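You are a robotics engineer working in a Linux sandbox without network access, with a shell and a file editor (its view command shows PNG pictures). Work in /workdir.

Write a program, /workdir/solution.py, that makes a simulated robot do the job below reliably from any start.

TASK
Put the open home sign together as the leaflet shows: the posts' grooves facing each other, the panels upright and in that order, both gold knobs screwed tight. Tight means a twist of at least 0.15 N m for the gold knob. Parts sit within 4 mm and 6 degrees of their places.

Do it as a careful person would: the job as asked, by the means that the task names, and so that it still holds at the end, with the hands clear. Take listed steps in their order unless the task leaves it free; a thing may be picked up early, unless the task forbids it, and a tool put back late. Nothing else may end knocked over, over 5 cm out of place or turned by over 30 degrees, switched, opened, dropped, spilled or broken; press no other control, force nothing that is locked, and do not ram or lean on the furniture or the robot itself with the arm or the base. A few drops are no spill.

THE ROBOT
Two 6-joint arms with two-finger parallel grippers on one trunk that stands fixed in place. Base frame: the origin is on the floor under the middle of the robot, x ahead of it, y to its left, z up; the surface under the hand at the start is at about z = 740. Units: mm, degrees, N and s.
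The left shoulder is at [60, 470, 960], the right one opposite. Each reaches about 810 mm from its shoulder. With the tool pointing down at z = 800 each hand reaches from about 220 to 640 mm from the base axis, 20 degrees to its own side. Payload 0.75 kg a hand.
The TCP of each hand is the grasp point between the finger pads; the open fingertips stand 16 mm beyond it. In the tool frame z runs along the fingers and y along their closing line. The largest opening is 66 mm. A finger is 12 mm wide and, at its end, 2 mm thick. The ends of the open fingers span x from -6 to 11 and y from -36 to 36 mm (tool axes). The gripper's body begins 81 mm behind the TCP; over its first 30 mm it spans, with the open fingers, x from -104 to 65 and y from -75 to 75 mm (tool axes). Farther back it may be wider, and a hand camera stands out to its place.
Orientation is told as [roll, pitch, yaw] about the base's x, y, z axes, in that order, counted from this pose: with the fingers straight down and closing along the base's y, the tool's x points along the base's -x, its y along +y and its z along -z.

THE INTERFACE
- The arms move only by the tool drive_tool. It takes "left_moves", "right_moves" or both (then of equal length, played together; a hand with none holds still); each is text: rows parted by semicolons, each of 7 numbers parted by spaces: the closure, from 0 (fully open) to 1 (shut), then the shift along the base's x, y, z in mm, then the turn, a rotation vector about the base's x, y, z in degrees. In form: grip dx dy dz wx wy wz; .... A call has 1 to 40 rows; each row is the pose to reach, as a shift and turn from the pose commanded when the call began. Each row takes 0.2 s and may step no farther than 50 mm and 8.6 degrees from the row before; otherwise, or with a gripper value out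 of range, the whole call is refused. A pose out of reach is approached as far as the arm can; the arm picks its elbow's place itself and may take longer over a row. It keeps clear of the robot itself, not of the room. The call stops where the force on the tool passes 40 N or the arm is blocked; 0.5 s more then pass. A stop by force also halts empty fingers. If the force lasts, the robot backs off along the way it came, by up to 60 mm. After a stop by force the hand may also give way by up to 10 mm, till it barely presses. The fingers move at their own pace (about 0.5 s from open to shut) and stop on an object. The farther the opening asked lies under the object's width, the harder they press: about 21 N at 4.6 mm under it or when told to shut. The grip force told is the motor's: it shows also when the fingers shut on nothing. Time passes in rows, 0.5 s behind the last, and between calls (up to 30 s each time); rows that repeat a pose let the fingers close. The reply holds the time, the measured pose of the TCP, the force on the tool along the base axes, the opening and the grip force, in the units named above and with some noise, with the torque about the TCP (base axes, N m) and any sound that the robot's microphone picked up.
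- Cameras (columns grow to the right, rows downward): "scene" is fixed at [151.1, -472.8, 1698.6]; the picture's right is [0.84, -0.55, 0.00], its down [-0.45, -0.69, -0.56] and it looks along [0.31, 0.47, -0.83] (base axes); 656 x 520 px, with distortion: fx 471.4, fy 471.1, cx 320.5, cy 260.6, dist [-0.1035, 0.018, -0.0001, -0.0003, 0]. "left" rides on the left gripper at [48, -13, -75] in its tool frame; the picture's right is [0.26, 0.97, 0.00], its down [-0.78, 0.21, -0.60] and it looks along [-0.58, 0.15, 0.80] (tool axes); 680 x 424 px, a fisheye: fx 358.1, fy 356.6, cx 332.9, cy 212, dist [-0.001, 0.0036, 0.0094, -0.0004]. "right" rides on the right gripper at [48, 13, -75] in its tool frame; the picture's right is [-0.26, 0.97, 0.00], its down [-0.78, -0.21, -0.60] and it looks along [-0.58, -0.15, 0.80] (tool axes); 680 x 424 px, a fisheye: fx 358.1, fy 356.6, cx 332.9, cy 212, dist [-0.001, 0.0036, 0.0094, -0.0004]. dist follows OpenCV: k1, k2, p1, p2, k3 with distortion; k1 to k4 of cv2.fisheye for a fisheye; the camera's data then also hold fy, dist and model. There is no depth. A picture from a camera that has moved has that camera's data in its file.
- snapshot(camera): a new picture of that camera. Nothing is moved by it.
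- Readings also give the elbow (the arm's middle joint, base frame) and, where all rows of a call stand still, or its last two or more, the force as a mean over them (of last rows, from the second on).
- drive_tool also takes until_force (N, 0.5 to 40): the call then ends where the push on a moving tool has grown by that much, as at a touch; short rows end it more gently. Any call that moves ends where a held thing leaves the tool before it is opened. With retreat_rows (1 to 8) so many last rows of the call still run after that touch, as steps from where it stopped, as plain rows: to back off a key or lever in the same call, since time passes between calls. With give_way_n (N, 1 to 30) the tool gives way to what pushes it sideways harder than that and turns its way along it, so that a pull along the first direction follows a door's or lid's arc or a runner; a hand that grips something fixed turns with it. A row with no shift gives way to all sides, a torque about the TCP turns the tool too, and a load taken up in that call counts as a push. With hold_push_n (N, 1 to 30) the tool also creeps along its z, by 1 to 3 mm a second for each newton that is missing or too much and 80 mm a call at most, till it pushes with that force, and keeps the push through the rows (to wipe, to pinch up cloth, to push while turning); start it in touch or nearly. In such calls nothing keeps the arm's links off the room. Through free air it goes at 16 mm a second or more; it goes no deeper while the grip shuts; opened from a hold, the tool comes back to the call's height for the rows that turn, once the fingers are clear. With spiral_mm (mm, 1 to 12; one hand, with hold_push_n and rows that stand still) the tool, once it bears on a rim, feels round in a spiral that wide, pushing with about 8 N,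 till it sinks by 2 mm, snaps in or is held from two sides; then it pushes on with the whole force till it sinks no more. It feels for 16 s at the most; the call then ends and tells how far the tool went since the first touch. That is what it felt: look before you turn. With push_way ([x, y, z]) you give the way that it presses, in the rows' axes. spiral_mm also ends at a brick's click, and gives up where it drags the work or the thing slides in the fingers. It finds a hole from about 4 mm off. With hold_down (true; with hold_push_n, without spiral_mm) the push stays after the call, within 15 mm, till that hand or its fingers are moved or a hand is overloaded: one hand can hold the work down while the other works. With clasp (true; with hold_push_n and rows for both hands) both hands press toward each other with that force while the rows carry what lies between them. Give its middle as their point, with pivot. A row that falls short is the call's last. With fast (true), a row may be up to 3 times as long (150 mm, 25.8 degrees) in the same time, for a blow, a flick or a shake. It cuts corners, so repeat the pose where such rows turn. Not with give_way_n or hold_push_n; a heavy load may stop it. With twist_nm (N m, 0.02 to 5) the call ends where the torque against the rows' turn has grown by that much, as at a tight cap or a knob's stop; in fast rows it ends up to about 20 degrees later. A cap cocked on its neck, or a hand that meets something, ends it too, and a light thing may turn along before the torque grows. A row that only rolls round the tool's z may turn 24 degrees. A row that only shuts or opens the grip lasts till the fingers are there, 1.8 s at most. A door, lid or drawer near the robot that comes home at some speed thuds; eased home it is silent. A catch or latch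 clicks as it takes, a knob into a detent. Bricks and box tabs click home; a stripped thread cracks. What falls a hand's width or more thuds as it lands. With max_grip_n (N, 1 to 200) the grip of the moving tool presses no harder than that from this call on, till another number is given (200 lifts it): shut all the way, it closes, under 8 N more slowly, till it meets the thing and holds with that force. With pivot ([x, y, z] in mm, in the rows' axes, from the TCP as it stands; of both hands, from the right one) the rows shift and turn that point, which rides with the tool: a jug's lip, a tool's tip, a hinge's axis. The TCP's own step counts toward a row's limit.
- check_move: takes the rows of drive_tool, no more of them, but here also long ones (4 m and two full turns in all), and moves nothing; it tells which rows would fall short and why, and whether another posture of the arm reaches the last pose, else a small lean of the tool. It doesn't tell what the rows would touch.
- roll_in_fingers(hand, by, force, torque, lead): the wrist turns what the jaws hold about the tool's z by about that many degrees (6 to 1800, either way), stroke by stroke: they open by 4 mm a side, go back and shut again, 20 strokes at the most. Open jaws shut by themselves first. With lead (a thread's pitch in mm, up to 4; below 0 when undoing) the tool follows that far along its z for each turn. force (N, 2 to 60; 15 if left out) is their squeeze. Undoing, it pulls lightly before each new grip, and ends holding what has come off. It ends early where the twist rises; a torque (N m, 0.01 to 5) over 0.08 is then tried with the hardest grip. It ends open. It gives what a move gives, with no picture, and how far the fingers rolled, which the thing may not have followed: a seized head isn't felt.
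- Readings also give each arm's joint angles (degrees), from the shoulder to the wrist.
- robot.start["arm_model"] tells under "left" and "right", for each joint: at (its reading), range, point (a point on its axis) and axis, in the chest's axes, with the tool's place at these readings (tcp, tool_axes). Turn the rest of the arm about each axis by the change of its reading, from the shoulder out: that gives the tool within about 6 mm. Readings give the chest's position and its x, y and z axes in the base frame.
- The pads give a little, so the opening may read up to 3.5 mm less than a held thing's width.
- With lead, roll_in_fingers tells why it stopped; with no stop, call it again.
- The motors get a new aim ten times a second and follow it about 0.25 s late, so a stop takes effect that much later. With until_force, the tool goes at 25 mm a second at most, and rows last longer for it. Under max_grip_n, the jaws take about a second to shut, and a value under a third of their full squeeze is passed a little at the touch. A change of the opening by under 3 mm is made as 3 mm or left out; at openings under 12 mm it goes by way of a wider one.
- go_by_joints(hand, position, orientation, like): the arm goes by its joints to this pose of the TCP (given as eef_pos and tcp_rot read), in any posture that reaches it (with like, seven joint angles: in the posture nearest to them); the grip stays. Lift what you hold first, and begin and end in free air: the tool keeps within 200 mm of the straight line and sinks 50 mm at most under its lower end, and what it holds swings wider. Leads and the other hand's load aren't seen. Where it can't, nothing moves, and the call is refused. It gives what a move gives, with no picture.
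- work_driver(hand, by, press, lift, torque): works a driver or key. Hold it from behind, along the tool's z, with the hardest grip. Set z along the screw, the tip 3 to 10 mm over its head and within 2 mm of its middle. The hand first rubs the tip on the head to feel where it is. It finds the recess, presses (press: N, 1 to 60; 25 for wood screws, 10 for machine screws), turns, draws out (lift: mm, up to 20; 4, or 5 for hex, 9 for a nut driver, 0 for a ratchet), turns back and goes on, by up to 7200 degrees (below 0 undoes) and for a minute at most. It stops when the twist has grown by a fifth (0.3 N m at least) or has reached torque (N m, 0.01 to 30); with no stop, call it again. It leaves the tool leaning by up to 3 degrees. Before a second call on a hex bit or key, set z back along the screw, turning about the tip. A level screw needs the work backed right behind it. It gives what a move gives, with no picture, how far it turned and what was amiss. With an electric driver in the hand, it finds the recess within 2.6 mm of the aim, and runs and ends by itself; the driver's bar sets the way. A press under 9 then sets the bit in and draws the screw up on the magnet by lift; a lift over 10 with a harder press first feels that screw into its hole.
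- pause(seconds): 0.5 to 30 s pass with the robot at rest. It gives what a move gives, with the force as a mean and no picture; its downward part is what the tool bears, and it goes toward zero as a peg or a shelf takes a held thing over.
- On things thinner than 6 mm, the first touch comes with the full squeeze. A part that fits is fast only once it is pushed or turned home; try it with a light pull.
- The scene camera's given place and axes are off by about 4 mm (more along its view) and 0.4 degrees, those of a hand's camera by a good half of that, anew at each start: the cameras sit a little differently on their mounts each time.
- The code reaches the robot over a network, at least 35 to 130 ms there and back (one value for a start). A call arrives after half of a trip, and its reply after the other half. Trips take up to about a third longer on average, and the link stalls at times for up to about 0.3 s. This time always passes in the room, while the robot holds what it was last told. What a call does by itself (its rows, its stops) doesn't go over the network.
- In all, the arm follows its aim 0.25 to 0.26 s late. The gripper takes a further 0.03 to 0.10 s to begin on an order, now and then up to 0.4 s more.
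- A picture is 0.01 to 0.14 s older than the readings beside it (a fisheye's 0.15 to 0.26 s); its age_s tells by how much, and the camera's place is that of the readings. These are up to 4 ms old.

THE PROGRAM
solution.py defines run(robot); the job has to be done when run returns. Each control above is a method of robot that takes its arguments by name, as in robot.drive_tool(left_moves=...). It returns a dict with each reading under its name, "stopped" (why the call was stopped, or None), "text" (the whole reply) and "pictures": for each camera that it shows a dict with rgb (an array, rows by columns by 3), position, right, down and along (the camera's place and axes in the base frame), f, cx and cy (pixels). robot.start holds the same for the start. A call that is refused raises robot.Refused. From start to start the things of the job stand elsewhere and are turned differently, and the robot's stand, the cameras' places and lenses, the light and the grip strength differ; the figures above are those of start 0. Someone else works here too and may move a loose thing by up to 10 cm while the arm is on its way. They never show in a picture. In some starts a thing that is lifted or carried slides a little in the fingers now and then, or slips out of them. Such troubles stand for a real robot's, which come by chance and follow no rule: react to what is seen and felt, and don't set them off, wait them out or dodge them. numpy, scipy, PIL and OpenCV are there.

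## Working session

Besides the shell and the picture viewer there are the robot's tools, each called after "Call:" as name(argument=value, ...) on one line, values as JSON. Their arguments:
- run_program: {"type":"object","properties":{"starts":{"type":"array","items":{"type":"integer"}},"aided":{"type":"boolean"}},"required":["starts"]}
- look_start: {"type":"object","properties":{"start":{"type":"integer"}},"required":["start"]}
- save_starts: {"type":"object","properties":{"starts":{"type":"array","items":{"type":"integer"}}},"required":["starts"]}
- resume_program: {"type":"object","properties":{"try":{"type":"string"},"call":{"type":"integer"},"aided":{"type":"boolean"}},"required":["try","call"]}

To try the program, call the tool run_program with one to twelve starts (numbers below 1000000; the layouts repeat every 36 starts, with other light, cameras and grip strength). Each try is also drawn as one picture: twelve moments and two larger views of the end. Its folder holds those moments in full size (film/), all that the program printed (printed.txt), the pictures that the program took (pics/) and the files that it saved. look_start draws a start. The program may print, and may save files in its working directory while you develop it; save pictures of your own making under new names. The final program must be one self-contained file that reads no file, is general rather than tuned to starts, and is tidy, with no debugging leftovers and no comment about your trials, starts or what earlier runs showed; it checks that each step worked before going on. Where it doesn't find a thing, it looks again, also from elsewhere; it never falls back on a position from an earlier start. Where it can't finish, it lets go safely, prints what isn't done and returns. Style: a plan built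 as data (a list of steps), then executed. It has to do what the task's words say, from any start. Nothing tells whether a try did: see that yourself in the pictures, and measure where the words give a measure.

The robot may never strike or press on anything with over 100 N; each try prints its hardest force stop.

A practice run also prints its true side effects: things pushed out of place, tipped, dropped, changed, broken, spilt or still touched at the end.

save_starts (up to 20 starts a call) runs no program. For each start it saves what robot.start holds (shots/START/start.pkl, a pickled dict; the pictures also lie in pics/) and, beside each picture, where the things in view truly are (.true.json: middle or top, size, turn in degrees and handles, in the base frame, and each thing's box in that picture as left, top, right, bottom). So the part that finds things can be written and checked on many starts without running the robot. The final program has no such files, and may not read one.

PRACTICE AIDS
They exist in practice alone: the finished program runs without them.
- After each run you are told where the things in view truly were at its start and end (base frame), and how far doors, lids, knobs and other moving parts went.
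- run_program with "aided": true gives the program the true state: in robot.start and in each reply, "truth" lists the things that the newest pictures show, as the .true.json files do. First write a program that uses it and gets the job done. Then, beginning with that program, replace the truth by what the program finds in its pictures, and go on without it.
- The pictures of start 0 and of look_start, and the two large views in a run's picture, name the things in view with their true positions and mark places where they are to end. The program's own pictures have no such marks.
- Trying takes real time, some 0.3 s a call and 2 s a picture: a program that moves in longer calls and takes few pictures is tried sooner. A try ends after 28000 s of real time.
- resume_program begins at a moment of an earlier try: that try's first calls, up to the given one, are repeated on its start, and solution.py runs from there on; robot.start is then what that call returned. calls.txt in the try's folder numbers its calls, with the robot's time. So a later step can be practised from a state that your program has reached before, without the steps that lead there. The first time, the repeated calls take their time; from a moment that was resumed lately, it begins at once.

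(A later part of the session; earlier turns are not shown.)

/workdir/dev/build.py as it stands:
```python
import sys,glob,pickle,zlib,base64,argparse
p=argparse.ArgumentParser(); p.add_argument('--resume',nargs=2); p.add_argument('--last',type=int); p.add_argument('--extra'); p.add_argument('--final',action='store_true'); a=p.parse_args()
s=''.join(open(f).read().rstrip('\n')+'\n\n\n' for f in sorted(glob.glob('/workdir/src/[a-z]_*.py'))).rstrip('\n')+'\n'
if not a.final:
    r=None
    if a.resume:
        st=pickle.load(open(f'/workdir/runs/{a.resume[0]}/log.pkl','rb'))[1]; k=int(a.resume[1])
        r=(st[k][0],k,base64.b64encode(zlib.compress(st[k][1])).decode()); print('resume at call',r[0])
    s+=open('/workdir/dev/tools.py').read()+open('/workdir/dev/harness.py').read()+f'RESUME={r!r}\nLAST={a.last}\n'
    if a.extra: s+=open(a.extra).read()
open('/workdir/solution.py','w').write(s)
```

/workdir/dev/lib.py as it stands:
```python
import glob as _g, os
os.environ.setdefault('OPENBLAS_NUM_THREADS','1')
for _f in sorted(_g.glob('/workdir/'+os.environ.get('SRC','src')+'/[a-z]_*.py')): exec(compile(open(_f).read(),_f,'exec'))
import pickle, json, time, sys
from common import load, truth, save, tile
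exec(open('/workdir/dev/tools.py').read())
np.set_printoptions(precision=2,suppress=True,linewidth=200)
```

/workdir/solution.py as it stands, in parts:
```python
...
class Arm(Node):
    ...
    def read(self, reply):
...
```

```bash
cd /workdir; sed -n 1,360p src/j_skills.py
```

```text
# ---------------------------------------------------------------- getting to know the table

def calibrate(cell, arm, views):
    """Looks at the table from several sides, which tells the errors of the arm and of its camera."""
    unknowns = np.eye(len(cell.belief.cov))
    wanted = np.vstack([unknowns[arm.offsets.part] * 200, unknowns[arm.camera.part][:3]])
    near = [thing for thing in cell.outlined() if thing.parent is None]
    near.sort(key=lambda thing: (thing.kind == "knob", size(thing.place - arm.link.shoulder)))
    good = 0
    for attempt in range(views * 2):
        focus = near[attempt % min(3, len(near))].place
        good += bool(cell.take_view(arm, focus, wanted, 40.0 if good else 70.0))
        if good == views:
            return
    raise Trouble(f"the camera of the {arm} doesn't find the table's things")


def overview(cell):
    """Looks at the table with the scene camera; the arms fold so that they hide least of what it hasn't seen yet."""
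    for _ in range(4):
        for arm in cell.arms.values():
            poses = [cell.folded(arm, *posture) for posture in itertools.product(range(-30, 91, 15), (150, 260, 380), (90, 190))]
            poses = [pose for pose in poses if abs(pose[1, 3]) < 670 and arm.reaches(pose, 15)]
            costs = [np.average(hidden(cell.scene, arm.bodies(arm.joints(pose))), weights=cell.unseen) + pose[0, 3] / 30000
                     for pose in poses]
            cell.park(arm, poses[np.argmin(costs)])
        cell.look(cell.scene)
        if not cell.missing():
            return


def look_at(cell, focus, thing=None):
    arm = min(cell.arms.values(), key=lambda arm: size(arm.link.shoulder - focus))
    cell.park(arm.other)
    wanted = thing.slopes(arm, thing.hull.points) if thing else np.eye(len(cell.belief.cov))[arm.offsets.part]
    return cell.take_view(arm, focus, wanted, 50.0)


def search(cell):
    """Looks with the hands' cameras at what only the scene camera has shown, and for the rest where none has looked."""
    for _ in range(20):
        unchecked = [thing for thing in cell.outlined() if thing.parent is None and not thing.checked]
        if unchecked:
            if not any(unchecked[0] in look_at(cell, unchecked[0].place, unchecked[0]) for _ in range(3)):
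                cell.forget(unchecked[0])
        elif cell.missing():
            free = (at_places(floor_space(cell, []), SPOTS[..., :2]) > 12) & (on_table(cell, SPOTS) > 0)
            focus = SPOTS.reshape(-1, 3)[ndimage.gaussian_filter(cell.unseen * free, 1.5).argmax()]
            cell.unseen[np.linalg.norm(SPOTS - focus, axis=2) < 70] *= 0.1
            look_at(cell, focus)
    missing = [thing for thing in cell.missing() if thing.kind != "leaflet"]
    if missing:
        raise Trouble(f"not to be found: {missing}")


def survey(cell):
    overview(cell)
    if not cell.outlined():
        raise Trouble("the scene camera shows none of the parts")
    for arm in cell.arms.values():
        cell.park(arm.other)
        calibrate(cell, arm, 5)
    search(cell)


def find_grooves(cell):
    """Looks at each post's faces till it is clear which has the groove. The post's x then points that way."""
    for post in loose(cell, "post"):
        for arm, _ in itertools.product(cell.arms.values(), range(4)):
            if len(post.faces) > 1:
                cell.park(arm.other)
                cell.take_view(arm, carry(post.pose, UP * 100), post.slopes(arm, post.hull.points),
                               bearing=yaw_of(post.pose) + post.faces[0] + np.pi)
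                post.faces = post.faces[1:] + post.faces[:1]
        note("groove", post, post.faces)
        post.put(post.parent, post.value @ frame(axes=about_z(min(post.faces))), spread((0.4, 0.4, 0.3), 0.5))
        post.faces = [0.0]


# ---------------------------------------------------------------- taking a part

def unsettle(thing):
    """Allows for a thing on the table, and what carries it, having moved a little."""
    (thing.parent or thing).loosen(spread((3, 3, 0), (0, 0, 0 if thing.kind == "knob" else 1.5)))
    if thing.parent:
        thing.loosen(spread((1.5 if thing.kind in PANELS else 0.3, 0.3, 0.2), 0.5))


def backed(tool, by):
    return tool @ frame((0, 0, -by))


def lift(arm, height, pace=6.0):
    """Raises the tool that far, or as far as it can go."""
    heights = np.linspace(height, 0, 12)
    reached = arm.reaches(np.array([raised(arm.pose, height) for height in heights]), arm.SLACK)
    if reached.any():
        arm.slide(raised(arm.pose, heights[reached.argmax()]), pace)


def apart(first, second):
    """A measure in mm for how much two poses differ."""
    return size(gap(first, second) * (1, 1, 1, 100, 100, 100))


def come_close(cell, arm, thing, grasp):
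    """Brings the hand before the thing and makes sure of the thing's pose. False if it has been moved."""
    before = thing.pose
    cell.park(arm.other)
    cell.go(arm, backed(before @ grasp, 70 if arm.reaches(backed(before @ grasp, 70)) else 45))
    cell.open_wide(arm)
    unsettle(thing)
    seen = cell.look(arm.camera)
    pad = carry(grasp, [PAD, PAD + (30, 0, 0)])
    for _ in range(3):
        wanted = thing.slopes(arm, pad)
        if thing in seen and cell.doubt(wanted) < 0.9:
            break
        seen = cell.take_view(arm, carry(thing.pose, pad[0]), wanted)
    if thing not in seen:
        if thing.parent is None and thing.kind in HANDLING:
            cell.forget(thing)
        raise Trouble(f"the {thing} is not to be seen")
    return apart(before, thing.pose) < 15


def reach_for(cell, arm, thing, grasp, opening):
    """Brings the fingers, opened that far, to 25 mm before their pose on the thing."""
    if size((inverse(thing.pose @ grasp) @ arm.pose)[:2, 3]) > 20 or apart(arm.pose, thing.pose @ grasp) > 100:
        cell.go(arm, backed(thing.pose @ grasp, 45))
    arm.grip(opening)
    arm.slide(backed(thing.pose @ grasp, 25))


def grips(arm, kind):
    return abs(arm.opening - HANDLING[kind].width + 1.5) < 3.0


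def take(cell, arm, thing, grasp):
    """Grips the thing and lifts it clear of what holds it."""
    holder, opening = thing.parent, HANDLING[thing.kind].opening
    reach_for(cell, arm, thing, grasp, opening)
    arm.slide(backed(thing.pose @ grasp, 3), 8.0)
    arm.aim(backed(thing.pose @ grasp, 3), tolerance=0.7)
    arm.slide(thing.pose @ grasp, 4.0)
    arm.grip(0)
    note("gripped", thing, arm.opening, arm.miss(thing.pose @ grasp, [PAD]))
    if not grips(arm, thing.kind):
        arm.grip(opening)
        arm.slide(backed(arm.pose, 45))
        raise Trouble(f"the fingers didn't close on the {thing}")
    arm.held, thing.home, thing.seated = thing, (holder, thing.value), False
    thing.hang_on(arm)
    thing.loosen(spread((0.5, 1.5, 0.5), (1.5, 1.0, 2.0)), grasp)
    thing.expect(arm, grasp, spread((np.inf, 0.3, np.inf), (0.6, np.inf, 0.6)))
    lift(arm, max(clear_height(thing.kind, holder) - thing.place[2], 10))
    thing.jolt(0.4)
    if holder:
        holder.loosen(spread((1.5, 1.5, 0), (0, 0, 0.7)))
    cell.look(arm.camera)


# ---------------------------------------------------------------- putting a part in its place

def tool_for(thing, pose):
    """The tool's pose that puts the held thing at this one."""
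    return pose @ inverse(thing.value)


def standing_posts(cell):
    posts = [thing for thing in cell.family(cell["foot"]) if thing.kind == "post"]
    return sorted(posts, key=lambda post: post.value[0, 3])


Stage = namedtuple("Stage", "height shift tilt checked aimed", defaults=(0.0, 0.0, 0.0, False, False))


class Berth:
    """Where a held part is to go: a pose in a holder, or on the table if there is no holder."""

    def __init__(self, cell, thing, holder, place):
        self.thing, self.holder, self.place = thing, holder, place
        self.on_posts = holder is cell["foot"] and thing.kind != "post"
        self.in_grooves = self.on_posts and thing.kind in PANELS
        self.points = np.zeros((1, 3))
        if thing.kind not in ("post", "knob"):
            self.points = np.array([(-SOCKET_X, 0, 0), (SOCKET_X, 0, 0)])
        self.guides = [holder] * len(self.points)
        if self.on_posts:
            self.guides = [standing_posts(cell)[int(x > 0)] for x in carry(place, self.points)[:, 0]]

    def pose(self, stage=Stage()):
        """The part's pose at a stage of its way in. It follows the tops of the posts that guide the part.

        A shift counts from the post that it leads away from.
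        """
        place, shift = self.place, stage.shift
        if self.on_posts:
            tops = np.array([carry(post.value, UP * POST_HEIGHT) for post in self.guides])
            yaw = np.arctan2(*(tops[-1] - tops[0])[1::-1]) if len(tops) > 1 else yaw_of(place)
            place = flat(*tops.mean(0)[:2], place[2, 3], yaw)
            shift -= np.sign(shift) * (size(tops[-1] - tops[0]) / 2 - SOCKET_X)
        place = place @ frame((shift, 0, stage.height), about_y(stage.tilt))
        return place if self.holder is None else self.holder.pose @ place

    def tool(self, stage=Stage()):
        return tool_for(self.thing, self.pose(stage))

    def ways_in(self):
        """Lists of stages: clear above the berth, just before it, and then into it.

        A panel has half a millimetre of play between the grooves. So one corner goes in first, with room
        to spare, and leans its post outward, which makes room for the other corner.
        """
        kind = self.thing.kind
        hover, mouth = (height(kind, self.holder) - self.pose()[2, 3] for height in (clear_height, mouth_height))
        if not self.in_grooves:
            end = 5.0 * (kind == "knob")
            return [[Stage(hover), Stage(mouth + 3), Stage(max(mouth - 16, end), checked=True), Stage(end)]]
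        end = min(shortfall(kind, inverse(self.thing.value)), mouth - 20)
        return [[Stage(hover), Stage(mouth + 11, -1.8 * lead, tilt), Stage(mouth, -1.8 * lead, tilt, checked=True),
                 Stage(mouth - 2.5, 1.9 * lead, tilt, aimed=True), Stage(mouth - 13.5, 1.9 * lead, tilt, checked=True),
                 Stage(mouth - 20), Stage(end)] for lead, tilt in ((1, 4 * DEG), (-1, -4 * DEG))]

    def offsets(self, stage=Stage()):
        return carry(self.thing.pose, self.points) - carry(self.pose(stage), self.points)

    def slopes(self):
        return np.array([self.thing.slopes(guide, [point]) for guide, point in zip(self.guides, self.points)])

    def view(self, cell, arm, slopes):
        return cell.take_view(arm, carry(self.thing.pose, self.points.mean(0)), np.vstack(slopes))


def size_up(cell, arm, berth):
    """Has the other hand look till it is sure how the held part lies to its berth."""
    thing, good = arm.held, 0
    thing.jolt(0.25)
    unsettle(berth.holder)
    for post in berth.guides * berth.on_posts:
        post.loosen(spread(0.1, 0.3))
    for attempt in range(8):
        seen = berth.view(cell, arm.other, berth.slopes()[:, :2])
        good += thing in seen and bool({berth.holder, *berth.guides} & set(seen))
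        doubt = cell.doubt(np.vstack(berth.slopes()[:, :2]))
        note("view", thing, thing in seen, doubt)
        if good >= 2 and doubt < 0.3 + 0.07 * attempt:
            return
        if thing not in seen and attempt % 2:
            thing.jolt()
    raise Trouble(f"can't see how the {thing} lies to its place")


def lower(arm, tool):
    """Lowers the tool bit by bit to this pose. False if it gets stuck on the way."""
    start = arm.pose
    step = gap(start, raised(tool, -0.7))
    count = int(abs(step[2]) / (4.5 if abs(step[2]) < 25 else 18)) + 1
    for k in range(1, count + 1):
        goal = moved(start, step * k / count)
        arm.slide(goal, 4.0, free=False)
        if arm.place[2] > goal[2, 3] + 4.2:
            note("stuck", step[2] * k / count, gap(goal, arm.pose) / spread(1, 1))
            return False
    return True


def has_sunk(cell, arm, berth, stage):
    """Whether the other hand sees the held part down at this stage, rather than caught and turned."""
    arm.held.jolt(0.3)
    seen = cell.look(arm.other.camera)
    for _ in range(3):
        if arm.held in seen:
            note("sunk", berth.offsets(stage))
            return berth.offsets(stage)[:, 2].max() < 3.6
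        arm.held.jolt()
        seen = berth.view(cell, arm.other, berth.slopes()[:, 2:])
    return False


def way_in(arm, berth, attempt):
    """The way in that stretches the arm least; further attempts take turns."""
    ways = [(np.array([berth.tool(stage) for stage in way]), way) for way in berth.ways_in()]
    ways = [(arm.link.span(tools).max(), way) for tools, way in ways if arm.reaches(tools, arm.SLACK).all()]
    if not ways:
        raise Trouble(f"the place of the {berth.thing} is out of reach")
    return sorted(ways)[attempt // 2 % len(ways)][1]


def feel_in(cell, arm, berth, stages, asides):
    """Tries the way in, aiming aside by each of these in turn and against the arm's drift. True once the part is in."""
    first, points, drifts = stages[0], carry(arm.held.value, berth.points), [np.zeros(3)]
    for aside in asides:
        aside = aside - np.mean(drifts, 0)
        arm.aim(shifted(berth.tool(first), aside), points, 0.6)
        note("aimed", berth.offsets(first), aside)
        for stage in stages[1:]:
            if not lower(arm, shifted(berth.tool(stage), aside * (stage is stages[1]))):
                drifts.append(np.clip(berth.offsets(stage).mean(0) - aside, -2, 2) * (1, 1, 0))
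                break
            if stage.aimed:
                arm.aim(berth.tool(stage), carry(arm.held.value, berth.points), 0.7)
                note("shifted", berth.offsets(stage))
            if stage.checked and not has_sunk(cell, arm, berth, stage):
                return False
        else:
            return True
        lift(arm, -berth.offsets(first)[:, 2].min())
    return False


def insert(cell, arm, berth):
    """Guides the held part into its berth, trying anew where it catches."""
    thing = arm.held
    for attempt in range(6):
        way = way_in(arm, berth, attempt)
        if apart(arm.pose, berth.tool(way[0])) > 12:
            cell.go(arm, berth.tool(way[0]))
        arm.reserved = [arm.joints(berth.tool(stage)) for stage in (way[2], way[-1])]
        size_up(cell, arm, berth)
        hover, *stages = way_in(arm, berth, attempt)
        if apart(arm.pose, berth.tool(hover)) > 20:
            continue
        radii = np.array([0, 0, 1, 1, 1, 1, 1]) * (1.1 + 0.6 * (attempt % 2)) if thing.kind == "post" else [0.7 * (attempt > 1)]
        asides = [about_z(2.4 * (attempt + k))[0] * radius for k, radius in enumerate(radii)]
        arm.aim(berth.tool(stages[0]._replace(height=hover.height - 2)), carry(thing.value, berth.points), 1.5)
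        if feel_in(cell, arm, berth, stages, asides):
            return
        note("CAUGHT", thing)
        lift(arm, hover.height - berth.offsets()[:, 2].min())
        thing.jolt(0.5)
    raise Trouble(f"the {thing} doesn't go into its place")


def let_go(cell, arm, berth):
    """Opens the fingers and draws them off the part, which is then taken to rest in its berth."""
    thing = berth.thing
    arm.relax()
    arm.grip(HANDLING[thing.kind].opening)
    arm.held, arm.reserved = None, []
    if berth.holder:
        thing.put(berth.holder, berth.place, SEATED)
    else:
        thing.put(None, berth.place, spread((3, 3, 0.1), (0.05, 0.05, 0 if thing.kind == "knob" else 2)))
    if berth.in_grooves:
        lift(arm, clear_height(thing.kind, berth.holder) + 18 - arm.place[2], 12.0)
    else:
        arm.slide(backed(arm.pose, 55 if thing.kind == "post" else 36), 10.0)
    cell.open_wide(arm)


def splay(cell, posts):
    """By how much the tops of the two posts may stand farther apart than their sockets, and the slopes of that."""
    tops = [carry(post.pose, UP * POST_HEIGHT) for post in posts]
    slopes = unit(tops[:1] - tops[1]) @ np.subtract(*(post.slopes(cell["foot"], [UP * POST_HEIGHT]) for post in posts))
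    return size(tops[0] - tops[1]) - 2 * SOCKET_X + 1.5 * cell.doubt(slopes), slopes


def confirm(cell, berth, watchers):
    """Checks by looking that the part has come to rest in its berth. A panel beside its groove splays the posts."""
```

```bash
cd /workdir; sed -n 361,700p src/j_skills.py
```

```text
    thing, posts = berth.thing, berth.guides * berth.in_grooves
    corners = thing.hull.points if thing.kind != "knob" else berth.points
    places = {thing: berth.place, **{post: seat("post", np.sign(post.value[0, 3])) for post in posts}}
    for arm in watchers * 2:
        thing.jolt(0.6)
        for post in posts:
            post.loosen(spread(0.2, (0, 1.5, 0)))
        seen = berth.view(cell, arm, [*berth.slopes(), splay(cell, posts)[1]] if posts else berth.slopes())
        off = np.abs(carry(thing.value, corners) - carry(berth.place, corners)).mean(0).max()
        sits = thing in seen and off < 2.5 and not (posts and splay(cell, posts)[0] > 5.5)
        note("placed", thing, thing in seen, off, gap(berth.place, thing.value) / spread(1, 1), posts and splay(cell, posts)[0])
        for part, place in places.items():
            part.put(berth.holder, place, SEATED)
        if sits:
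            return
    raise Trouble(f"the {thing} doesn't sit in its place")


def put_down(cell, arm, holder, place):
    berth = Berth(cell, arm.held, holder, place)
    if holder:
        insert(cell, arm, berth)
        let_go(cell, arm, berth)
        confirm(cell, berth, [arm.other, arm])
    else:
        cell.go(arm, berth.tool(Stage(25)))
        cell.look(arm.camera)
        arm.aim(berth.tool(Stage(10)), tolerance=1.5)
        lower(arm, berth.tool(Stage(-2)))
        let_go(cell, arm, berth)
        cell.look(arm.camera)


# ---------------------------------------------------------------- screwing a knob down

ROLL_BACK, ROLL_ON = -160 * DEG, 138 * DEG
TIGHT, BEARING_DOWN, PRESSING_HOME = 0.15, 14.0, 25.0
SCREWING_HEIGHT = 14.5


def tighten(arm):
    """Turns on degree by degree against a stop, till the twist is ample or the fingers slip. Gives its peak."""
    twists, peak = [0.0], 0.0
    for _ in range(9):
        arm.roll(arm.command[5] + DEG, DEG)
        twists.append(arm.twist)
        peak = max(peak, np.mean(twists[-2:]))
        if peak > 2.1 * TIGHT or (peak > 1.6 * TIGHT and np.mean(twists[-2:]) < peak - 0.03):
            break
    note("twists", np.array(twists) * 10)
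    return peak


def stroke(arm):
    """Turns the gripped knob as far as the wrist goes. True if it comes to a stop and withstands the twist.

    The hand bears down meanwhile, or the thread would draw the post out of its socket.
    """
    arm.relax(BEARING_DOWN)
    for end in (ROLL_BACK + ROLL_ON) / 2, ROLL_ON:
        if arm.roll(end, 4 * DEG, twist_nm=0.7 * TIGHT) or arm.twist > TIGHT:
            return tighten(arm) > 1.5 * TIGHT
    return False


def set_on_stud(cell, arm, place):
    knob, foot = arm.held, cell["foot"]
    roll = arm.joints(tool_for(knob, foot.pose @ place))[5]
    berth = Berth(cell, knob, foot, place @ frame(axes=about_z(roll - ROLL_BACK - 6 * DEG)))
    insert(cell, arm, berth)
    arm.held, arm.reserved = None, []
    knob.put(foot, berth.place, spread((0.5, 0.5, 4), 0.3))
    return berth


def knob_tool(arm, berth, higher=0.0):
    """The tool's pose on a knob on its stud, with the wrist turned all the way back."""
    tool = berth.pose() @ frame(UP * (SCREWING_HEIGHT + higher), TOOL_DOWN) @ frame(-PAD * UP)
    return tool @ frame(axes=about_z(ROLL_BACK - arm.joints(tool)[5]))


def grip_knob(arm, berth, higher=0.0):
    """Takes a new grip. The open fingers turn back well above the rail."""
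    arm.release(42)
    lift(arm, max(knob_tool(arm, berth, 7.0)[2, 3] - arm.place[2], 1.0))
    arm.roll(ROLL_BACK, 22 * DEG)
    arm.aim(knob_tool(arm, berth, higher), [PAD * UP], 1.0, 0.65)
    arm.grip(0)
    note("stroke", arm.opening, arm.place - knob_tool(arm, berth)[:3, 3])


def screw_down(cell, arm, berth):
    """Turns the knob between the fingers down its stud, stroke by stroke, till two grips in a row find it tight."""
    knob, tight = berth.thing, 0
    if min(Room(arm, cell.family(berth.holder)).clearance(np.r_[arm.q[:5], roll]) for roll in np.arange(-3, 3.1, 0.5)) < 15:
        cell.park(arm.other)
    for _ in range(18):
        if not grips(arm, "knob"):
            raise Trouble(f"the {knob} has come off its stud")
        tight = tight + 1 if stroke(arm) else 0
        if tight == 2:
            arm.relax(PRESSING_HOME)
            arm.relax(BEARING_DOWN / 2)
            arm.release(42)
            let_go(cell, arm, berth)
            confirm(cell, berth, [arm.other, arm])
            return
        grip_knob(arm, berth, 0.7 * tight)
    raise Trouble(f"the {knob} doesn't get tight")


def screw_on_further(cell, knob):
    """Goes back to a knob that was left on its stud before it was known to be tight."""
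    berth = Berth(cell, knob, cell["foot"], seat("knob", np.sign(knob.value[0, 3])))
    arm = cell.arms[SIDES[puts(cell, "knob", berth.pose()).min(1).argmin()]]
    grasp = inverse(knob.pose) @ knob_tool(arm, berth)
    come_close(cell, arm, knob, grasp)
    reach_for(cell, arm, knob, grasp, 42)
    grip_knob(arm, berth)
    screw_down(cell, arm, berth)
    knob.seated = True


# ---------------------------------------------------------------- towing the foot

FINGERTIP = np.array([3.0, 0.0, 14.0])


def tow_poses(cell, tow):
    """Tool poses along a tow, turned and tilted so that the hand has room; None if it has none."""
    arm, room = tow.arm, Room(tow.arm, (cell["foot"], *loose(cell, "knob"), tow.arm.other, "table"), 0.0)
    pins = spread_out(tow.states, np.array([(tow.end * SOCKET_X, 0)]))[:, 0]
    heading = np.arctan2(*(pins[0] - arm.link.shoulder[:2])[::-1])
    choices = []
    for tilt, yaw, skew in itertools.product((0, 8, 16, 23), range(0, 360, 90), (0, -18, 18)):
        lean = about_z(heading) @ about_y(-tilt * DEG) @ about_z(-heading)
        poses = np.array([frame((*pin, TABLE_Z + FOOT_SIZE[2] - 13), lean @ about_z(state[2] + (yaw + skew) * DEG) @ TOOL_DOWN)
                          for pin, state in zip(pins, tow.states)]) @ frame(-FINGERTIP)
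        if arm.reaches(poses, 7).all() and arm.reaches(backed(poses[[0, -1]], 45)).all():
            joints = np.array([arm.joints(pose) for pose in [*poses[::2], poses[-1]]])
            clearance = min(room.clearance(q, 35) for q in joints)
            if clearance > 14 and np.ptp(joints[:, 5]) < np.pi:
                choices.append(((tilt / 10) ** 2 - clearance / 8 + abs(skew) / 15, poses))
    return min(choices, key=lambda choice: choice[0])[1] if choices else None


def drag(cell, tow, poses):
    """Sets the shut fingertips into a socket and draws the foot along. The aim leads by what the arm trails."""
    arm, foot = tow.arm, cell["foot"]
    grasp = inverse(foot.pose) @ poses[0]
    if not come_close(cell, arm, foot, grasp):
        return
    reach_for(cell, arm, foot, grasp, 0)
    arm.aim(backed(foot.pose @ grasp, 19), [FINGERTIP], 1.5)
    arm.slide(foot.pose @ grasp, 5.0, free=False)
    start, way = poses[0, :3, 3], np.sign(arm.joints(poses[-1]) - arm.q)
    length, course = size(poses[-1, :3, 3] - start), unit(poses[-1, :3, 3] - start)
    aim, done = start.copy(), 0
    note("seated", arm.place - start)
    for _ in range(len(poses) + 12):
        progress = (arm.place - start) @ course
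        done = int(np.clip(round(progress / length * (len(poses) - 1)), 0, len(poses) - 1))
        if progress > length - 4 or arm.place[2] > start[2] + 10 or size(aim - arm.place) > 80:
            break
        aim += np.clip(start + course * min(progress + 16, length + 2) - arm.place, -16, 16)
        aim[2] = np.clip(aim[2], start[2] - 6, start[2])
        q = arm.joints(frame(aim, poses[done, :3, :3]))
        arm.drive(np.linspace(arm.command, q + arm.lag(q, way), 4)[1:])
        note("drag", progress, arm.place - start - course * ((arm.place - start) @ course), aim - arm.place)
    foot.put(None, poses_of(tow.states[done]), spread((6, 6, 0.1), (0.05, 0.05, 1 + 0.5 * done)))
    arm.relax()
    arm.slide(backed(arm.pose, 45))
    cell.open_wide(arm)
    for _ in range(3):
        if foot in cell.take_view(arm, foot.place, foot.slopes(arm, foot.hull.points)):
            note("towed", tow.states[0] / (1, 1, DEG), tow.states[done] / (1, 1, DEG), foot.place, yaw_of(foot.pose) / DEG)
            return
    raise Trouble("the foot is not to be seen")


def site_foot(cell):
    """Tows the foot till the arms can reach all that is to be done on it."""
    for _ in range(20):
        siting = Siting(cell)
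        here = siting.work(siting.state()[None], 3.0)[0]
        for cost, tows in siting.tows():
            if here < cost + 1.5:
                note("sited", here, cost)
                return
            tow = tows[0]._replace(states=tows[0].states[:16])
            poses = tow_poses(cell, tow)
            if poses is not None:
                break
        else:
            if np.isfinite(here):
                return
            raise Trouble("there is no way to get the foot within reach")
        note("plan", here, cost, [(t.arm.side, int(t.end), len(t.states) * 12 - 12) for t in tows])
        course = np.vstack([tow.states for tow in tows])
        in_the_way = [knob for knob, crossed in zip(siting.knobs, siting.crossed(course).any(0)) if crossed]
        if in_the_way:
            carry_on(cell, next(errand for errand in knob_errands(cell, course) if errand.thing in in_the_way), direct=False)
        else:
            drag(cell, tow, poses)
    raise Trouble("the foot doesn't get within reach")


# ---------------------------------------------------------------- the steps of the job

def carry_on(cell, errand, direct=True):
    """Takes a part one move on, to its seat or to a stop on the way."""
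    foot, thing, move = cell["foot"], errand.thing, errand.first_move(direct)
    note("move", thing, move.cost, move.arm, move.final, "tilt", np.arccos(-move.grasp[2, 2]) / DEG, move.grasp[:3, 3], move.goal[:3, 3])
    place = inverse(foot.pose) @ move.goal
    if not come_close(cell, move.arm, thing, move.grasp):
        note("MOVED", thing)
        return
    take(cell, move.arm, thing, move.grasp)
    if move.final and thing.kind == "knob":
        screw_down(cell, move.arm, set_on_stud(cell, move.arm, place))
    elif move.final or thing.kind == "post":
        put_down(cell, move.arm, foot, place)
    else:
        put_down(cell, move.arm, None, move.goal)
    thing.seated = move.final


def lay_ready(cell):
    """Moves the rail and the knobs to where an arm that reaches their seats can take them beside the sign."""
    for _ in range(8):
        errands = [errand for errand in [rail_errand(cell), *knob_errands(cell)] if errand.relayed < errand.direct]
        if not errands:
            return
        carry_on(cell, min(errands, key=lambda errand: errand.relayed), direct=False)


def add_post(cell):
    posts, ends, feet = loose(cell, "post"), free_ends(cell, "post"), cell["foot"].pose[None]
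    orders = post_orders(cell, {post: takes(cell, post) for post in posts}, ends, feet, 0.0)
    _, post, end = min(orders, key=lambda order: min(order[0][0], 50) - 99 * (order[1].parent is cell["foot"]))
    carry_on(cell, Errand(cell, post, [seat("post", end)]))


def add_panel(cell, name):
    """The panels all face one way: the first one settles which."""
    seated = [cell[other] for other in PANELS if cell[other].seated]
    quarters = 2 * int(seated[0].value[0, 0] < 0) if seated else np.argmin(
        panel_work(cell, {other: takes(cell, cell[other]) for other in PANELS}, cell["foot"].pose, 0.0)) * 2
    carry_on(cell, Errand(cell, cell[name], [seat(name, 0, quarters)]))


def add_rail(cell):
    carry_on(cell, rail_errand(cell))


def add_knob(cell):
    started = [knob for knob in loose(cell, "knob") if knob.parent is cell["foot"]]
    if started:
        screw_on_further(cell, started[0])
    else:
        carry_on(cell, min(knob_errands(cell), key=lambda errand: errand.cost))


# ---------------------------------------------------------------- after a mishap

def draw_back(cell, arm):
    """Takes an empty hand off whatever it is at."""
    arm.relax()
    if arm.closure == 1 and arm.opening > 2:
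        arm.grip(min(arm.opening + 22, FULL_OPENING))
    if Room(arm).clearance(arm.q) < 20:
        goals = [backed(arm.pose, by) for by in (55, 40, 25, 10) if arm.reaches(backed(arm.pose, by), arm.SLACK)]
        arm.slide(goals[0] if goals else arm.pose, 8.0)


def put_back(cell, arm):
    """Returns a held part to where it was taken from."""
    thing, foot = arm.held, cell["foot"]
    holder, place = thing.home
    arm.relax()
    if abs(carry(inverse(foot.pose), thing.place)[1]) < 20:
        lift(arm, max(clear_height(thing.kind, foot) - thing.place[2], 0))
    thing.jolt(0.5)
    cell.look(arm.camera)
    put_down(cell, arm, holder, place)


def set_aside(cell, arm):
    """Stands a held part on the nearest free bit of the table."""
    thing = arm.held
    poses = free_places(cell, thing, yaw_of(thing.pose) + np.arange(8) * np.pi / 4)
    poses = poses[arm.reaches(tool_for(thing, poses), 5.0) & arm.reaches(tool_for(thing, raised(poses, 25)))]
    if not len(poses):
        raise Trouble(f"there is no room to set the {thing} down")
    put_down(cell, arm, None, min(poses, key=lambda pose: apart(pose, thing.pose)))


def empty_hands(cell, put_away=put_back):
    for arm in cell.arms.values():
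        arm.reserved = []
        if arm.held and not grips(arm, arm.held.kind):
            arm.held.put(None, arm.held.pose, spread(0, 0))
            cell.forget(arm.held)
            arm.held = None
        if not arm.held:
            draw_back(cell, arm)
    for arm in cell.arms.values():
        if arm.held:
            put_away(cell, arm)


def fold_arms(cell):
    for arm in cell.arms.values():
        cell.park(arm)


def recover(cell):
    """Empties the hands and looks the table over again."""
    empty_hands(cell)
    for thing in cell.outlined():
        unsettle(thing)
    cell.unseen[:] = 1.0
    overview(cell)
    search(cell)
```

```bash
cd /workdir; python dev/build.py; python -c "
import ast,sys
ast.parse(open('solution.py').read()); print('ok')"; python -m pyflakes solution.py 2>&1 | head; cat dev/n.sh dev/ed.py dev/lifts.py dev/tw.py
```

```text
ok
python3.13: No module named pyflakes
#!/bin/bash
# n.sh run from to [exclude]
sed 's/Match(points=\([0-9]*\), share=\([0-9.]\{1,4\}\)[0-9]*)/\1:\2/g; s/  */ /g' /workdir/runs/$1/notes.txt | awk -F'[][]' -v a=$2 -v b=$3 '$2+0>=a && $2+0<=b && /^\[/' | grep -v -E "${4:-drag|found|astray}" | cut -c1-170
def path(p): return '/workdir/'+(p if '/' in p else 'src/'+p+'.py')
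def sub(p,a,b):
    p=path(p); s=open(p).read(); assert s.count(a)==1,(p,a,s.count(a)); open(p,'w').write(s.replace(a,b))
def between(p,a,b,new):
    p=path(p); s=open(p).read(); i=s.index(a); j=s.index(b,i+1) if b else len(s); open(p,'w').write(s[:i]+new+s[j:])
from lib import *
import glob
for d in sorted(glob.glob('/workdir/runs/%s_*'%sys.argv[1])):
    B,st,log,F=pickle.load(open(d+'/log.pkl','rb'))
    if 10 not in st: continue
    out=[]
    for side in SIDES:
        z0=None
        for k,(n,kw,o) in enumerate(log):
            k+=B+1
            if k<st[10][0] or n!='drive_tool' or side+'_moves' not in kw: continue
            z=o[side+'_eef_pos'][2]; g=o[side+'_gripper_width']<27
            if 'twist_nm' in kw: z0=z if z0 is None else min(z,z0); hi=z
            if z0 is not None:
                if g: hi=max(hi,z)
                else: out.append('%d:%.1f'%(k,hi-z0) if hi-z0>1.5 else '.'); z0=None
    print(d[-7:],' '.join(out))
from lib import *
run=sys.argv[1]; B,st,log,F=pickle.load(open(f'/workdir/runs/{run}/log.pkl','rb'))
lo,hi,side=int(sys.argv[2]),int(sys.argv[3]),sys.argv[4]
for k,(n,kw,o) in enumerate(log):
    k+=B+1
    if lo<=k<=hi and n=='drive_tool' and side+'_moves' in kw:
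        P=pose_from_reading(o,side)
        print(k,len(kw[side+'_moves'].split(';')),kw.get('twist_nm',''),'roll %.1f'%o[side+'_joint angles'][6],'tw %.2f'%(-P[:3,2]@o[side+'_torque']),'w',o[side+'_gripper_width'],o[side+'_grasp_force'],'z %.1f'%P[2,3],(o['stopped'] or '')[:60])
```

Call:
run_program(starts=[21,22,12,17], aided=true)

```text
start 21: the program ran to its end; ended at 2119 s after 924 calls; force stops 0; side effects: none; picture: runs/024_start21/film.png
truly, at the start (base frame, mm): black sign foot middle [404.0, -59.0, 752.0], turned -127.0 degrees; white grooved post middle [470.0, 160.0, 833.0], turned -62.0 degrees; white grooved post middle [541.0, 197.0, 833.0], turned -62.0 degrees; white times panel middle [436.0, -452.0, 764.0], turned -64.0 degrees; blue sale panel middle [544.0, -399.0, 782.0], turned -64.0 degrees; red open home panel middle [490.0, -425.0, 766.0], turned -64.0 degrees; white top rail middle [487.0, 334.0, 746.0], turned 12.0 degrees; gold knob middle [573.0, -103.0, 754.0], turned -132.0 degrees; gold knob middle [385.0, -250.0, 754.0], turned 66.0 degrees; post block middle [505.0, 178.0, 754.0], turned -62.0 degrees; panel stand middle [490.0, -425.0, 749.0], turned -64.0 degrees
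truly, at the end (base frame, mm): black sign foot middle [313.0, 30.0, 752.0], turned -94.0 degrees; white grooved post middle [308.0, -63.0, 851.0], turned 87.0 degrees; white grooved post middle [314.0, 136.0, 834.0], turned -94.0 degrees; white times panel middle [314.0, 32.0, 789.0], turned 88.0 degrees; blue sale panel middle [311.0, 37.0, 839.0], turned 89.0 degrees; red open home panel middle [308.0, 41.0, 891.0], turned 89.0 degrees; white top rail middle [307.0, 43.0, 916.0], turned 88.0 degrees; gold knob middle [308.0, 144.0, 928.0], turned -171.0 degrees; gold knob middle [303.0, -55.0, 945.0], turned 177.0 degrees
GAVE UP at 12 | caught 0 moved 0 calls 924 tows 4 trouble 5 bug 0

start 22: the program ran to its end; ended at 1763 s after 816 calls; force stops 0; side effects: none; picture: runs/024_start22/film.png
truly, at the start (base frame, mm): black sign foot middle [465.0, -62.0, 752.0], turned 64.0 degrees; white grooved post middle [426.0, 194.0, 833.0], turned -97.0 degrees; white grooved post middle [506.0, 185.0, 833.0], turned -97.0 degrees; white times panel middle [422.0, -357.0, 764.0], turned -107.0 degrees; blue sale panel middle [536.0, -392.0, 782.0], turned -107.0 degrees; red open home panel middle [479.0, -374.0, 766.0], turned -107.0 degrees; white top rail middle [347.0, 329.0, 746.0], turned 153.0 degrees; gold knob middle [264.0, 135.0, 754.0], turned -104.0 degrees; gold knob middle [333.0, -351.0, 754.0], turned -26.0 degrees; post block middle [466.0, 190.0, 754.0], turned -97.0 degrees; panel stand middle [479.0, -374.0, 749.0], turned -107.0 degrees
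truly, at the end (base frame, mm): black sign foot middle [332.0, 0.0, 752.0], turned 64.0 degrees; white grooved post middle [288.0, -90.0, 833.0], turned 62.0 degrees; white grooved post middle [375.0, 90.0, 833.0], turned -118.0 degrees; white times panel middle [332.0, 0.0, 780.0], turned -116.0 degrees; blue sale panel middle [331.0, 0.0, 830.0], turned -116.0 degrees; red open home panel middle [332.0, 0.0, 882.0], turned -116.0 degrees; white top rail middle [331.0, 0.0, 907.0], turned -116.0 degrees; gold knob middle [375.0, 90.0, 927.0], turned -66.0 degrees; gold knob middle [288.0, -90.0, 927.0], turned 172.0 degrees
ALL DONE | caught 0 moved 0 calls 815 tows 2 trouble 1 bug 1

start 12: the program ran to its end; ended at 1681 s after 725 calls; force stops 0; side effects: none; picture: runs/024_start12/film.png
truly, at the start (base frame, mm): black sign foot middle [428.0, -85.0, 752.0], turned 177.0 degrees; white grooved post middle [335.0, 61.0, 833.0], turned -65.0 degrees; white grooved post middle [408.0, 95.0, 833.0], turned -65.0 degrees; white times panel middle [399.0, -430.0, 764.0], turned -77.0 degrees; blue sale panel middle [516.0, -403.0, 782.0], turned -77.0 degrees; red open home panel middle [458.0, -417.0, 766.0], turned -77.0 degrees; white top rail middle [444.0, 293.0, 746.0], turned -9.0 degrees; gold knob middle [509.0, -201.0, 754.0], turned -19.0 degrees; gold knob middle [605.0, -212.0, 754.0], turned 58.0 degrees; post block middle [372.0, 78.0, 754.0], turned -65.0 degrees; panel stand middle [458.0, -417.0, 749.0], turned -77.0 degrees
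truly, at the end (base frame, mm): black sign foot middle [361.0, -72.0, 752.0], turned 173.0 degrees; white grooved post middle [460.0, -83.0, 833.0], turned 173.0 degrees; white grooved post middle [261.0, -60.0, 833.0], turned -9.0 degrees; white times panel middle [361.0, -72.0, 780.0], turned -7.0 degrees; blue sale panel middle [360.0, -72.0, 830.0], turned -7.0 degrees; red open home panel middle [360.0, -72.0, 882.0], turned -7.0 degrees; white top rail middle [360.0, -72.0, 907.0], turned 173.0 degrees; gold knob middle [460.0, -83.0, 927.0], turned 167.0 degrees; gold knob middle [261.0, -60.0, 927.0], turned -98.0 degrees
ALL DONE | caught 0 moved 0 calls 725 tows 1 trouble 0 bug 0

start 17: the program ran to its end; ended at 1865 s after 793 calls; force stops 0; side effects: none; picture: runs/024_start17/film.png
truly, at the start (base frame, mm): black sign foot middle [468.0, 13.0, 752.0], turned -158.0 degrees; white grooved post middle [470.0, 235.0, 833.0], turned -90.0 degrees; white grooved post middle [550.0, 235.0, 833.0], turned -90.0 degrees; white times panel middle [475.0, -304.0, 764.0], turned -76.0 degrees; blue sale panel middle [592.0, -276.0, 782.0], turned -76.0 degrees; red open home panel middle [534.0, -290.0, 766.0], turned -76.0 degrees; white top rail middle [507.0, 409.0, 746.0], turned -136.0 degrees; gold knob middle [360.0, 161.0, 754.0], turned -23.0 degrees; gold knob middle [566.0, 147.0, 754.0], turned 111.0 degrees; post block middle [510.0, 235.0, 754.0], turned -90.0 degrees; panel stand middle [534.0, -290.0, 749.0], turned -76.0 degrees
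truly, at the end (base frame, mm): black sign foot middle [356.0, -19.0, 752.0], turned -95.0 degrees; white grooved post middle [348.0, -118.0, 833.0], turned 84.0 degrees; white grooved post middle [364.0, 81.0, 833.0], turned -97.0 degrees; white times panel middle [356.0, -19.0, 780.0], turned -94.0 degrees; blue sale panel middle [356.0, -19.0, 830.0], turned -94.0 degrees; white top rail middle [355.0, -19.0, 907.0], turned 85.0 degrees; gold knob middle [348.0, -118.0, 927.0], turned 177.0 degrees; gold knob middle [364.0, 81.0, 927.0], turned -165.0 degrees
ALL DONE | caught 0 moved 0 calls 793 tows 3 trouble 0 bug 0
```

```bash
cd /workdir; grep -n -A14 BUG runs/024_start22/notes.txt | head -40; grep -E "STEP|TROUBLE|placed|groove" runs/024_start21/notes.txt | cut -c1-170; cd dev; python lifts.py 024
```

```text
33:BUG d)
34-  File "solution.py", line 1229, in take_view
35-    arm.follow(way)
36-    ~~~~~~~~~~^^^^^
37-  File "solution.py", line 917, in follow
38-    self.drive(commands + [commands[-1]] * 2 + [goal + self.lag(goal, 0)] * free)
39-    ~~~~~~~~~~^^^^^^^^^^^^^^^^^^^^^^^^^^^^^^^^^^^^^^^^^^^^^^^^^^^^^^^^^^^^^^^^^^^
40-  File "solution.py", line 887, in drive
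41-    reply = self.cell.call("drive_tool", **{self.side + "_moves": ";".join(rows)}, **options)
42-  File "solution.py", line 1078, in call
43-    reply = getattr(self.robot, name)(**arguments)
44-  File "solution.py", line 2589, in f
45-    o=getattr(s.r,n)(**kw); s.truth=o.get('truth') or s.truth; s.t=o.get('time_s',s.t)
[0] STEP 0 find the parts
[37] STEP 1 find the posts' grooves
[37] groove first post [0.0]
[42] groove second post [0.0]
[42] STEP 2 set the foot within reach
[129] STEP 3 lay the rail and the knobs ready
[156] STEP 4 stand the first post in the foot
[200] placed first post True 1.49 [ 0.2  0.2  1.5 -0.3  0.6 -0.9] []
[200] STEP 5 stand the second post in the foot
[243] placed second post True 1.56 [ 0.1  0.1  1.6 -0.2  0.4  0.4] []
[243] STEP 6 lay ready what the posts were in the way of
[243] STEP 7 slide in the white panel
[311] placed white panel True 0.32 [ 0.  -0.   0.  -0.2 -0.1  0.2] 2.46
[311] STEP 8 slide in the blue panel
[379] placed blue panel True 0.17 [ 0.  -0.1  0.2 -0.1 -0.   0.1] 1.30
[379] STEP 9 slide in the red panel
[440] placed red panel True 0.51 [ 0.   0.1  0.2  0.1 -0.   0.3] 2.19
[440] STEP 10 lay the rail on the posts
[487] placed rail True 1.37 [-0.3  0.1  1.4  0.7  0.2 -0. ] []
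[487] STEP 11 screw the first knob tight
[644] placed second knob True 1.04 [ 0.  -0.1  1.   0.  -0.2 -0. ] []
[644] STEP 12 screw the second knob tight
[800] TROUBLE the left arm stopped: stopped in row 9 (left hand): the held thing left the tool; the commanded pose is now the measured one
[829] TROUBLE the first knob has come off its stud
[859] TROUBLE the first knob has come off its stud
[888] TROUBLE the first knob has come off its stud
[918] TROUBLE the first knob has come off its stud
start12 . . . . . . . . . . . . . . . . . . .
start17 . . . . . . . . . . . . . . . . . .
start21 . . . . . . . . . . 810:115.0 . . . . . . . . . .
start22 . . . . . . . . . . . . . . . . . . . . . . . . . .
```

View /workdir/runs/024_start21/film.png

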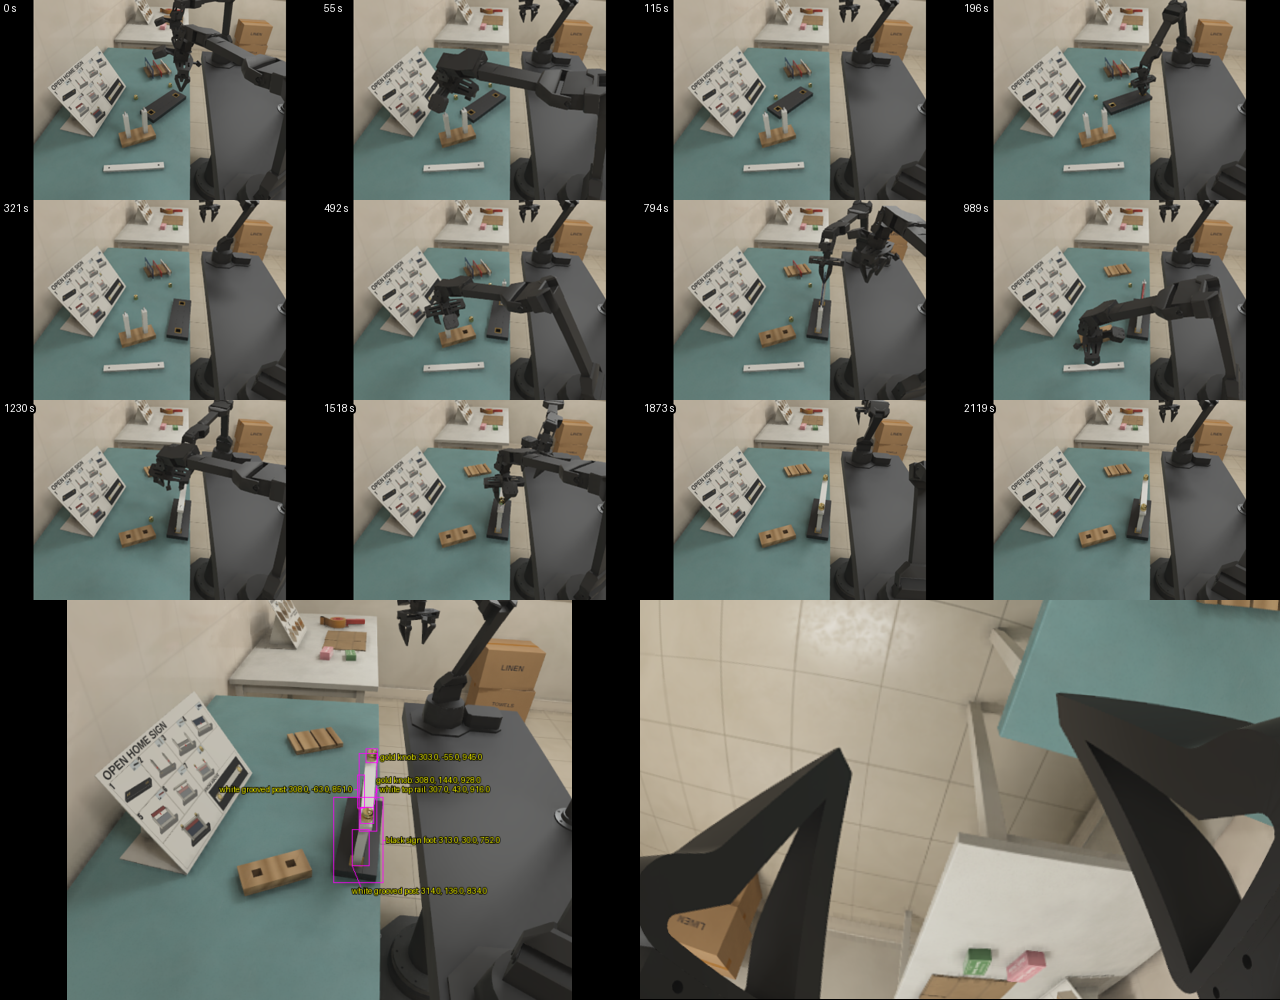

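```bash
cd /workdir/dev; bash n.sh 024_start21 690 930; python tw.py 024_start21 770 830 left; sed -n 28,56p ../runs/024_start22/notes.txt | cut -c1-300
```

```text
[692] stroke 22.30 [ 0.2 -0.5 -0. ]
[702] stroke 23.90 [-0. 0.1 0.3]
[711] stroke 22.30 [-0. -0.3 0.4]
[720] stroke 23.90 [ 0.3 -0.3 1.1]
[730] stroke 23.60 [-0.8 1.1 -0.7]
[739] stroke 23.90 [ 0.8 -1.3 0.9]
[749] stroke 23.90 [-0.2 1.3 0.3]
[760] twists [0. 0.1 1.2 1.8 1.7 2. 2.1 1.8 2. 1.8]
[765] stroke 23.60 [-0.1 -0.6 1.1]
[774] twists [0. 1.4 2.5 2.1 2.7 2.6 2.1 0.8]
[781] stroke 22.60 [-0.3 0.1 0.5]
[792] twists [ 0. -0.3 1.1 -0.8 -0.3 -0.4 -0.8 -0.1 0.1 0.1]
[798] stroke 22.30 [-0.6 -0.5 -0.4]
[800] TROUBLE the left arm stopped: stopped in row 9 (left hand): the held thing left the tool; the commanded pose is now the measured one
[812] jolted first knob 66:0.09 72:0.90 [-9.4 -2.1 12.3 0.6 -0.8 0. ]
[818] jolted foot 70:0.81 64:0.95 [ 0. 0.1 -0. 0. -0. 0.1]
[829] stroke 0.00 [-2.4 -2.7 0.9]
[829] TROUBLE the first knob has come off its stud
[841] jolted first knob 63:0.23 67:0.94 [-2.2 -4.2 4.2 0.5 0.6 0.3]
[859] stroke 0.00 [-2.2 -1.6 -0.9]
[859] TROUBLE the first knob has come off its stud
[888] stroke 0.00 [-2.4 -1.6 0.6]
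[888] TROUBLE the first knob has come off its stud
[918] stroke 0.00 [-2.3 -1.9 0.2]
[918] TROUBLE the first knob has come off its stud
770 1  roll 154.2 tw 0.21 w 23.2 23.8 z 936.2 
771 1  roll 153.4 tw 0.27 w 23.2 23.3 z 936.2 
772 1  roll 152.5 tw 0.26 w 23.2 23.4 z 936.2 
773 1  roll 151.2 tw 0.21 w 23.2 22.7 z 936.0 
774 1  roll 149.8 tw 0.08 w 23.2 22.3 z 936.0 
775 3  roll 149.6 tw -0.04 w 42.2 0.1 z 937.3 
776 6  roll 149.6 tw 0.00 w 42.2 0.0 z 948.5 
777 2  roll 159.5 tw -0.04 w 42.2 0.0 z 948.6 
778 8  roll 159.7 tw -0.05 w 42.2 0.1 z 937.6 
779 6  roll 159.7 tw -0.01 w 42.2 0.1 z 935.2 
780 6  roll 160.2 tw -0.01 w 42.2 0.0 z 935.6 
781 3  roll 160.2 tw -0.00 w 22.6 22.6 z 935.7 
782 2  roll 160.3 tw 0.02 w 22.6 23.4 z 935.7 
783 38 0.105 roll 158.8 tw -0.09 w 22.3 22.7 z 935.5 stopped in row 3 (left hand): the torque grew by the amount 
784 1  roll 158.8 tw -0.03 w 22.3 22.6 z 935.5 
785 1  roll 158.4 tw 0.11 w 22.3 23.4 z 935.5 
786 1  roll 156.3 tw -0.08 w 20.5 22.9 z 935.5 
787 1  roll 155.5 tw -0.03 w 20.1 22.7 z 935.6 
788 1  roll 154.2 tw -0.04 w 19.8 23.4 z 935.6 
789 1  roll 153.3 tw -0.08 w 19.8 22.2 z 935.6 
790 1  roll 152.5 tw -0.01 w 19.5 23.1 z 935.7 
791 1  roll 151.7 tw 0.01 w 19.2 22.9 z 935.7 
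792 1  roll 150.6 tw 0.01 w 19.2 22.6 z 935.8 
793 3  roll 151.1 tw 0.00 w 42.2 0.1 z 936.3 
794 6  roll 151.4 tw -0.01 w 42.2 0.1 z 949.5 
795 2  roll 160.1 tw -0.02 w 42.2 0.0 z 949.5 
796 8  roll 160.4 tw -0.00 w 42.2 0.0 z 935.8 
797 6  roll 160.0 tw 0.04 w 42.2 0.2 z 934.7 
798 3  roll 160.0 tw 0.02 w 22.3 22.7 z 934.7 
799 2  roll 160.1 tw 0.00 w 22.3 23.1 z 934.5 
800 38 0.105 roll 128.3 tw -0.06 w 0.0 15.5 z 933.8 stopped in row 9 (left hand): the held thing left the tool; 
801 2  roll 128.3 tw -0.08 w 0.0 15.1 z 933.8 
802 12  roll 128.5 tw -0.04 w 0.0 14.8 z 985.8 
804 26  roll 0.0 tw -0.01 w 0.0 15.4 z 1048.8 
809 26  roll 159.9 tw 0.00 w 0.0 15.8 z 1004.6 
810 3  roll 159.9 tw -0.03 w 65.7 0.0 z 1004.9 
813 17  roll 111.6 tw 0.02 w 65.7 0.0 z 946.3 
816 11  roll 62.3 tw 0.00 w 65.7 0.1 z 993.1 
819 9  roll 89.9 tw -0.00 w 65.7 0.1 z 990.3 
822 19  roll 160.2 tw -0.03 w 65.7 0.0 z 990.1 
823 3  roll 160.3 tw 0.01 w 41.9 0.1 z 990.2 
824 7  roll 160.3 tw -0.04 w 41.9 0.2 z 970.6 
825 3  roll 160.3 tw -0.02 w 41.9 0.1 z 970.6 
826 6  roll 160.4 tw -0.02 w 41.9 0.0 z 971.9 
827 1  roll 160.0 tw -0.03 w 41.9 0.1 z 971.7 
828 12  roll 159.9 tw 0.02 w 41.9 0.1 z 935.3 
829 3  roll 159.6 tw -0.07 w 0.0 16.7 z 936.2 
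830 2  roll 159.7 tw -0.03 w 0.0 17.1 z 936.5 
[60] drag 74.21 [0.4 0.8 0.6] [-21.9   8.9  -6.4]
[61] drag 88.61 [1.  1.7 0.6] [-21.    6.1  -6.6]
[62] drag 106.74 [0.4 0.7 0.7] [-20.2   4.8  -6.7]
[68] towed [ 471.1  -59.5 -115.9] [ 403.   -28.8 -142.7] [404.8 -26.1 740. ] -142.44
[68] plan inf 4.37 [('left', -1, 120)]
BUG d)
  File "solution.py", line 1229, in take_view
    arm.follow(way)
    ~~~~~~~~~~^^^^^
  File "solution.py", line 917, in follow
    self.drive(commands + [commands[-1]] * 2 + [goal + self.lag(goal, 0)] * free)
    ~~~~~~~~~~^^^^^^^^^^^^^^^^^^^^^^^^^^^^^^^^^^^^^^^^^^^^^^^^^^^^^^^^^^^^^^^^^^^
  File "solution.py", line 887, in drive
    reply = self.cell.call("drive_tool", **{self.side + "_moves": ";".join(rows)}, **options)
  File "solution.py", line 1078, in call
    reply = getattr(self.robot, name)(**arguments)
  File "solution.py", line 2589, in f
    o=getattr(s.r,n)(**kw); s.truth=o.get('truth') or s.truth; s.t=o.get('time_s',s.t)
           ~~~~~~~~~~~~^^
Refused: row 14 steps farther than a row can; nothing moved

[73] TROUBLE row 14 steps farther than a row can; nothing moved
Trouble while trying to set the foot within reach: row 14 steps farther than a row can; nothing moved
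[80] plan inf 4.44 [('left', -1, 120)]
[88] astray left [stand] seen 2
```

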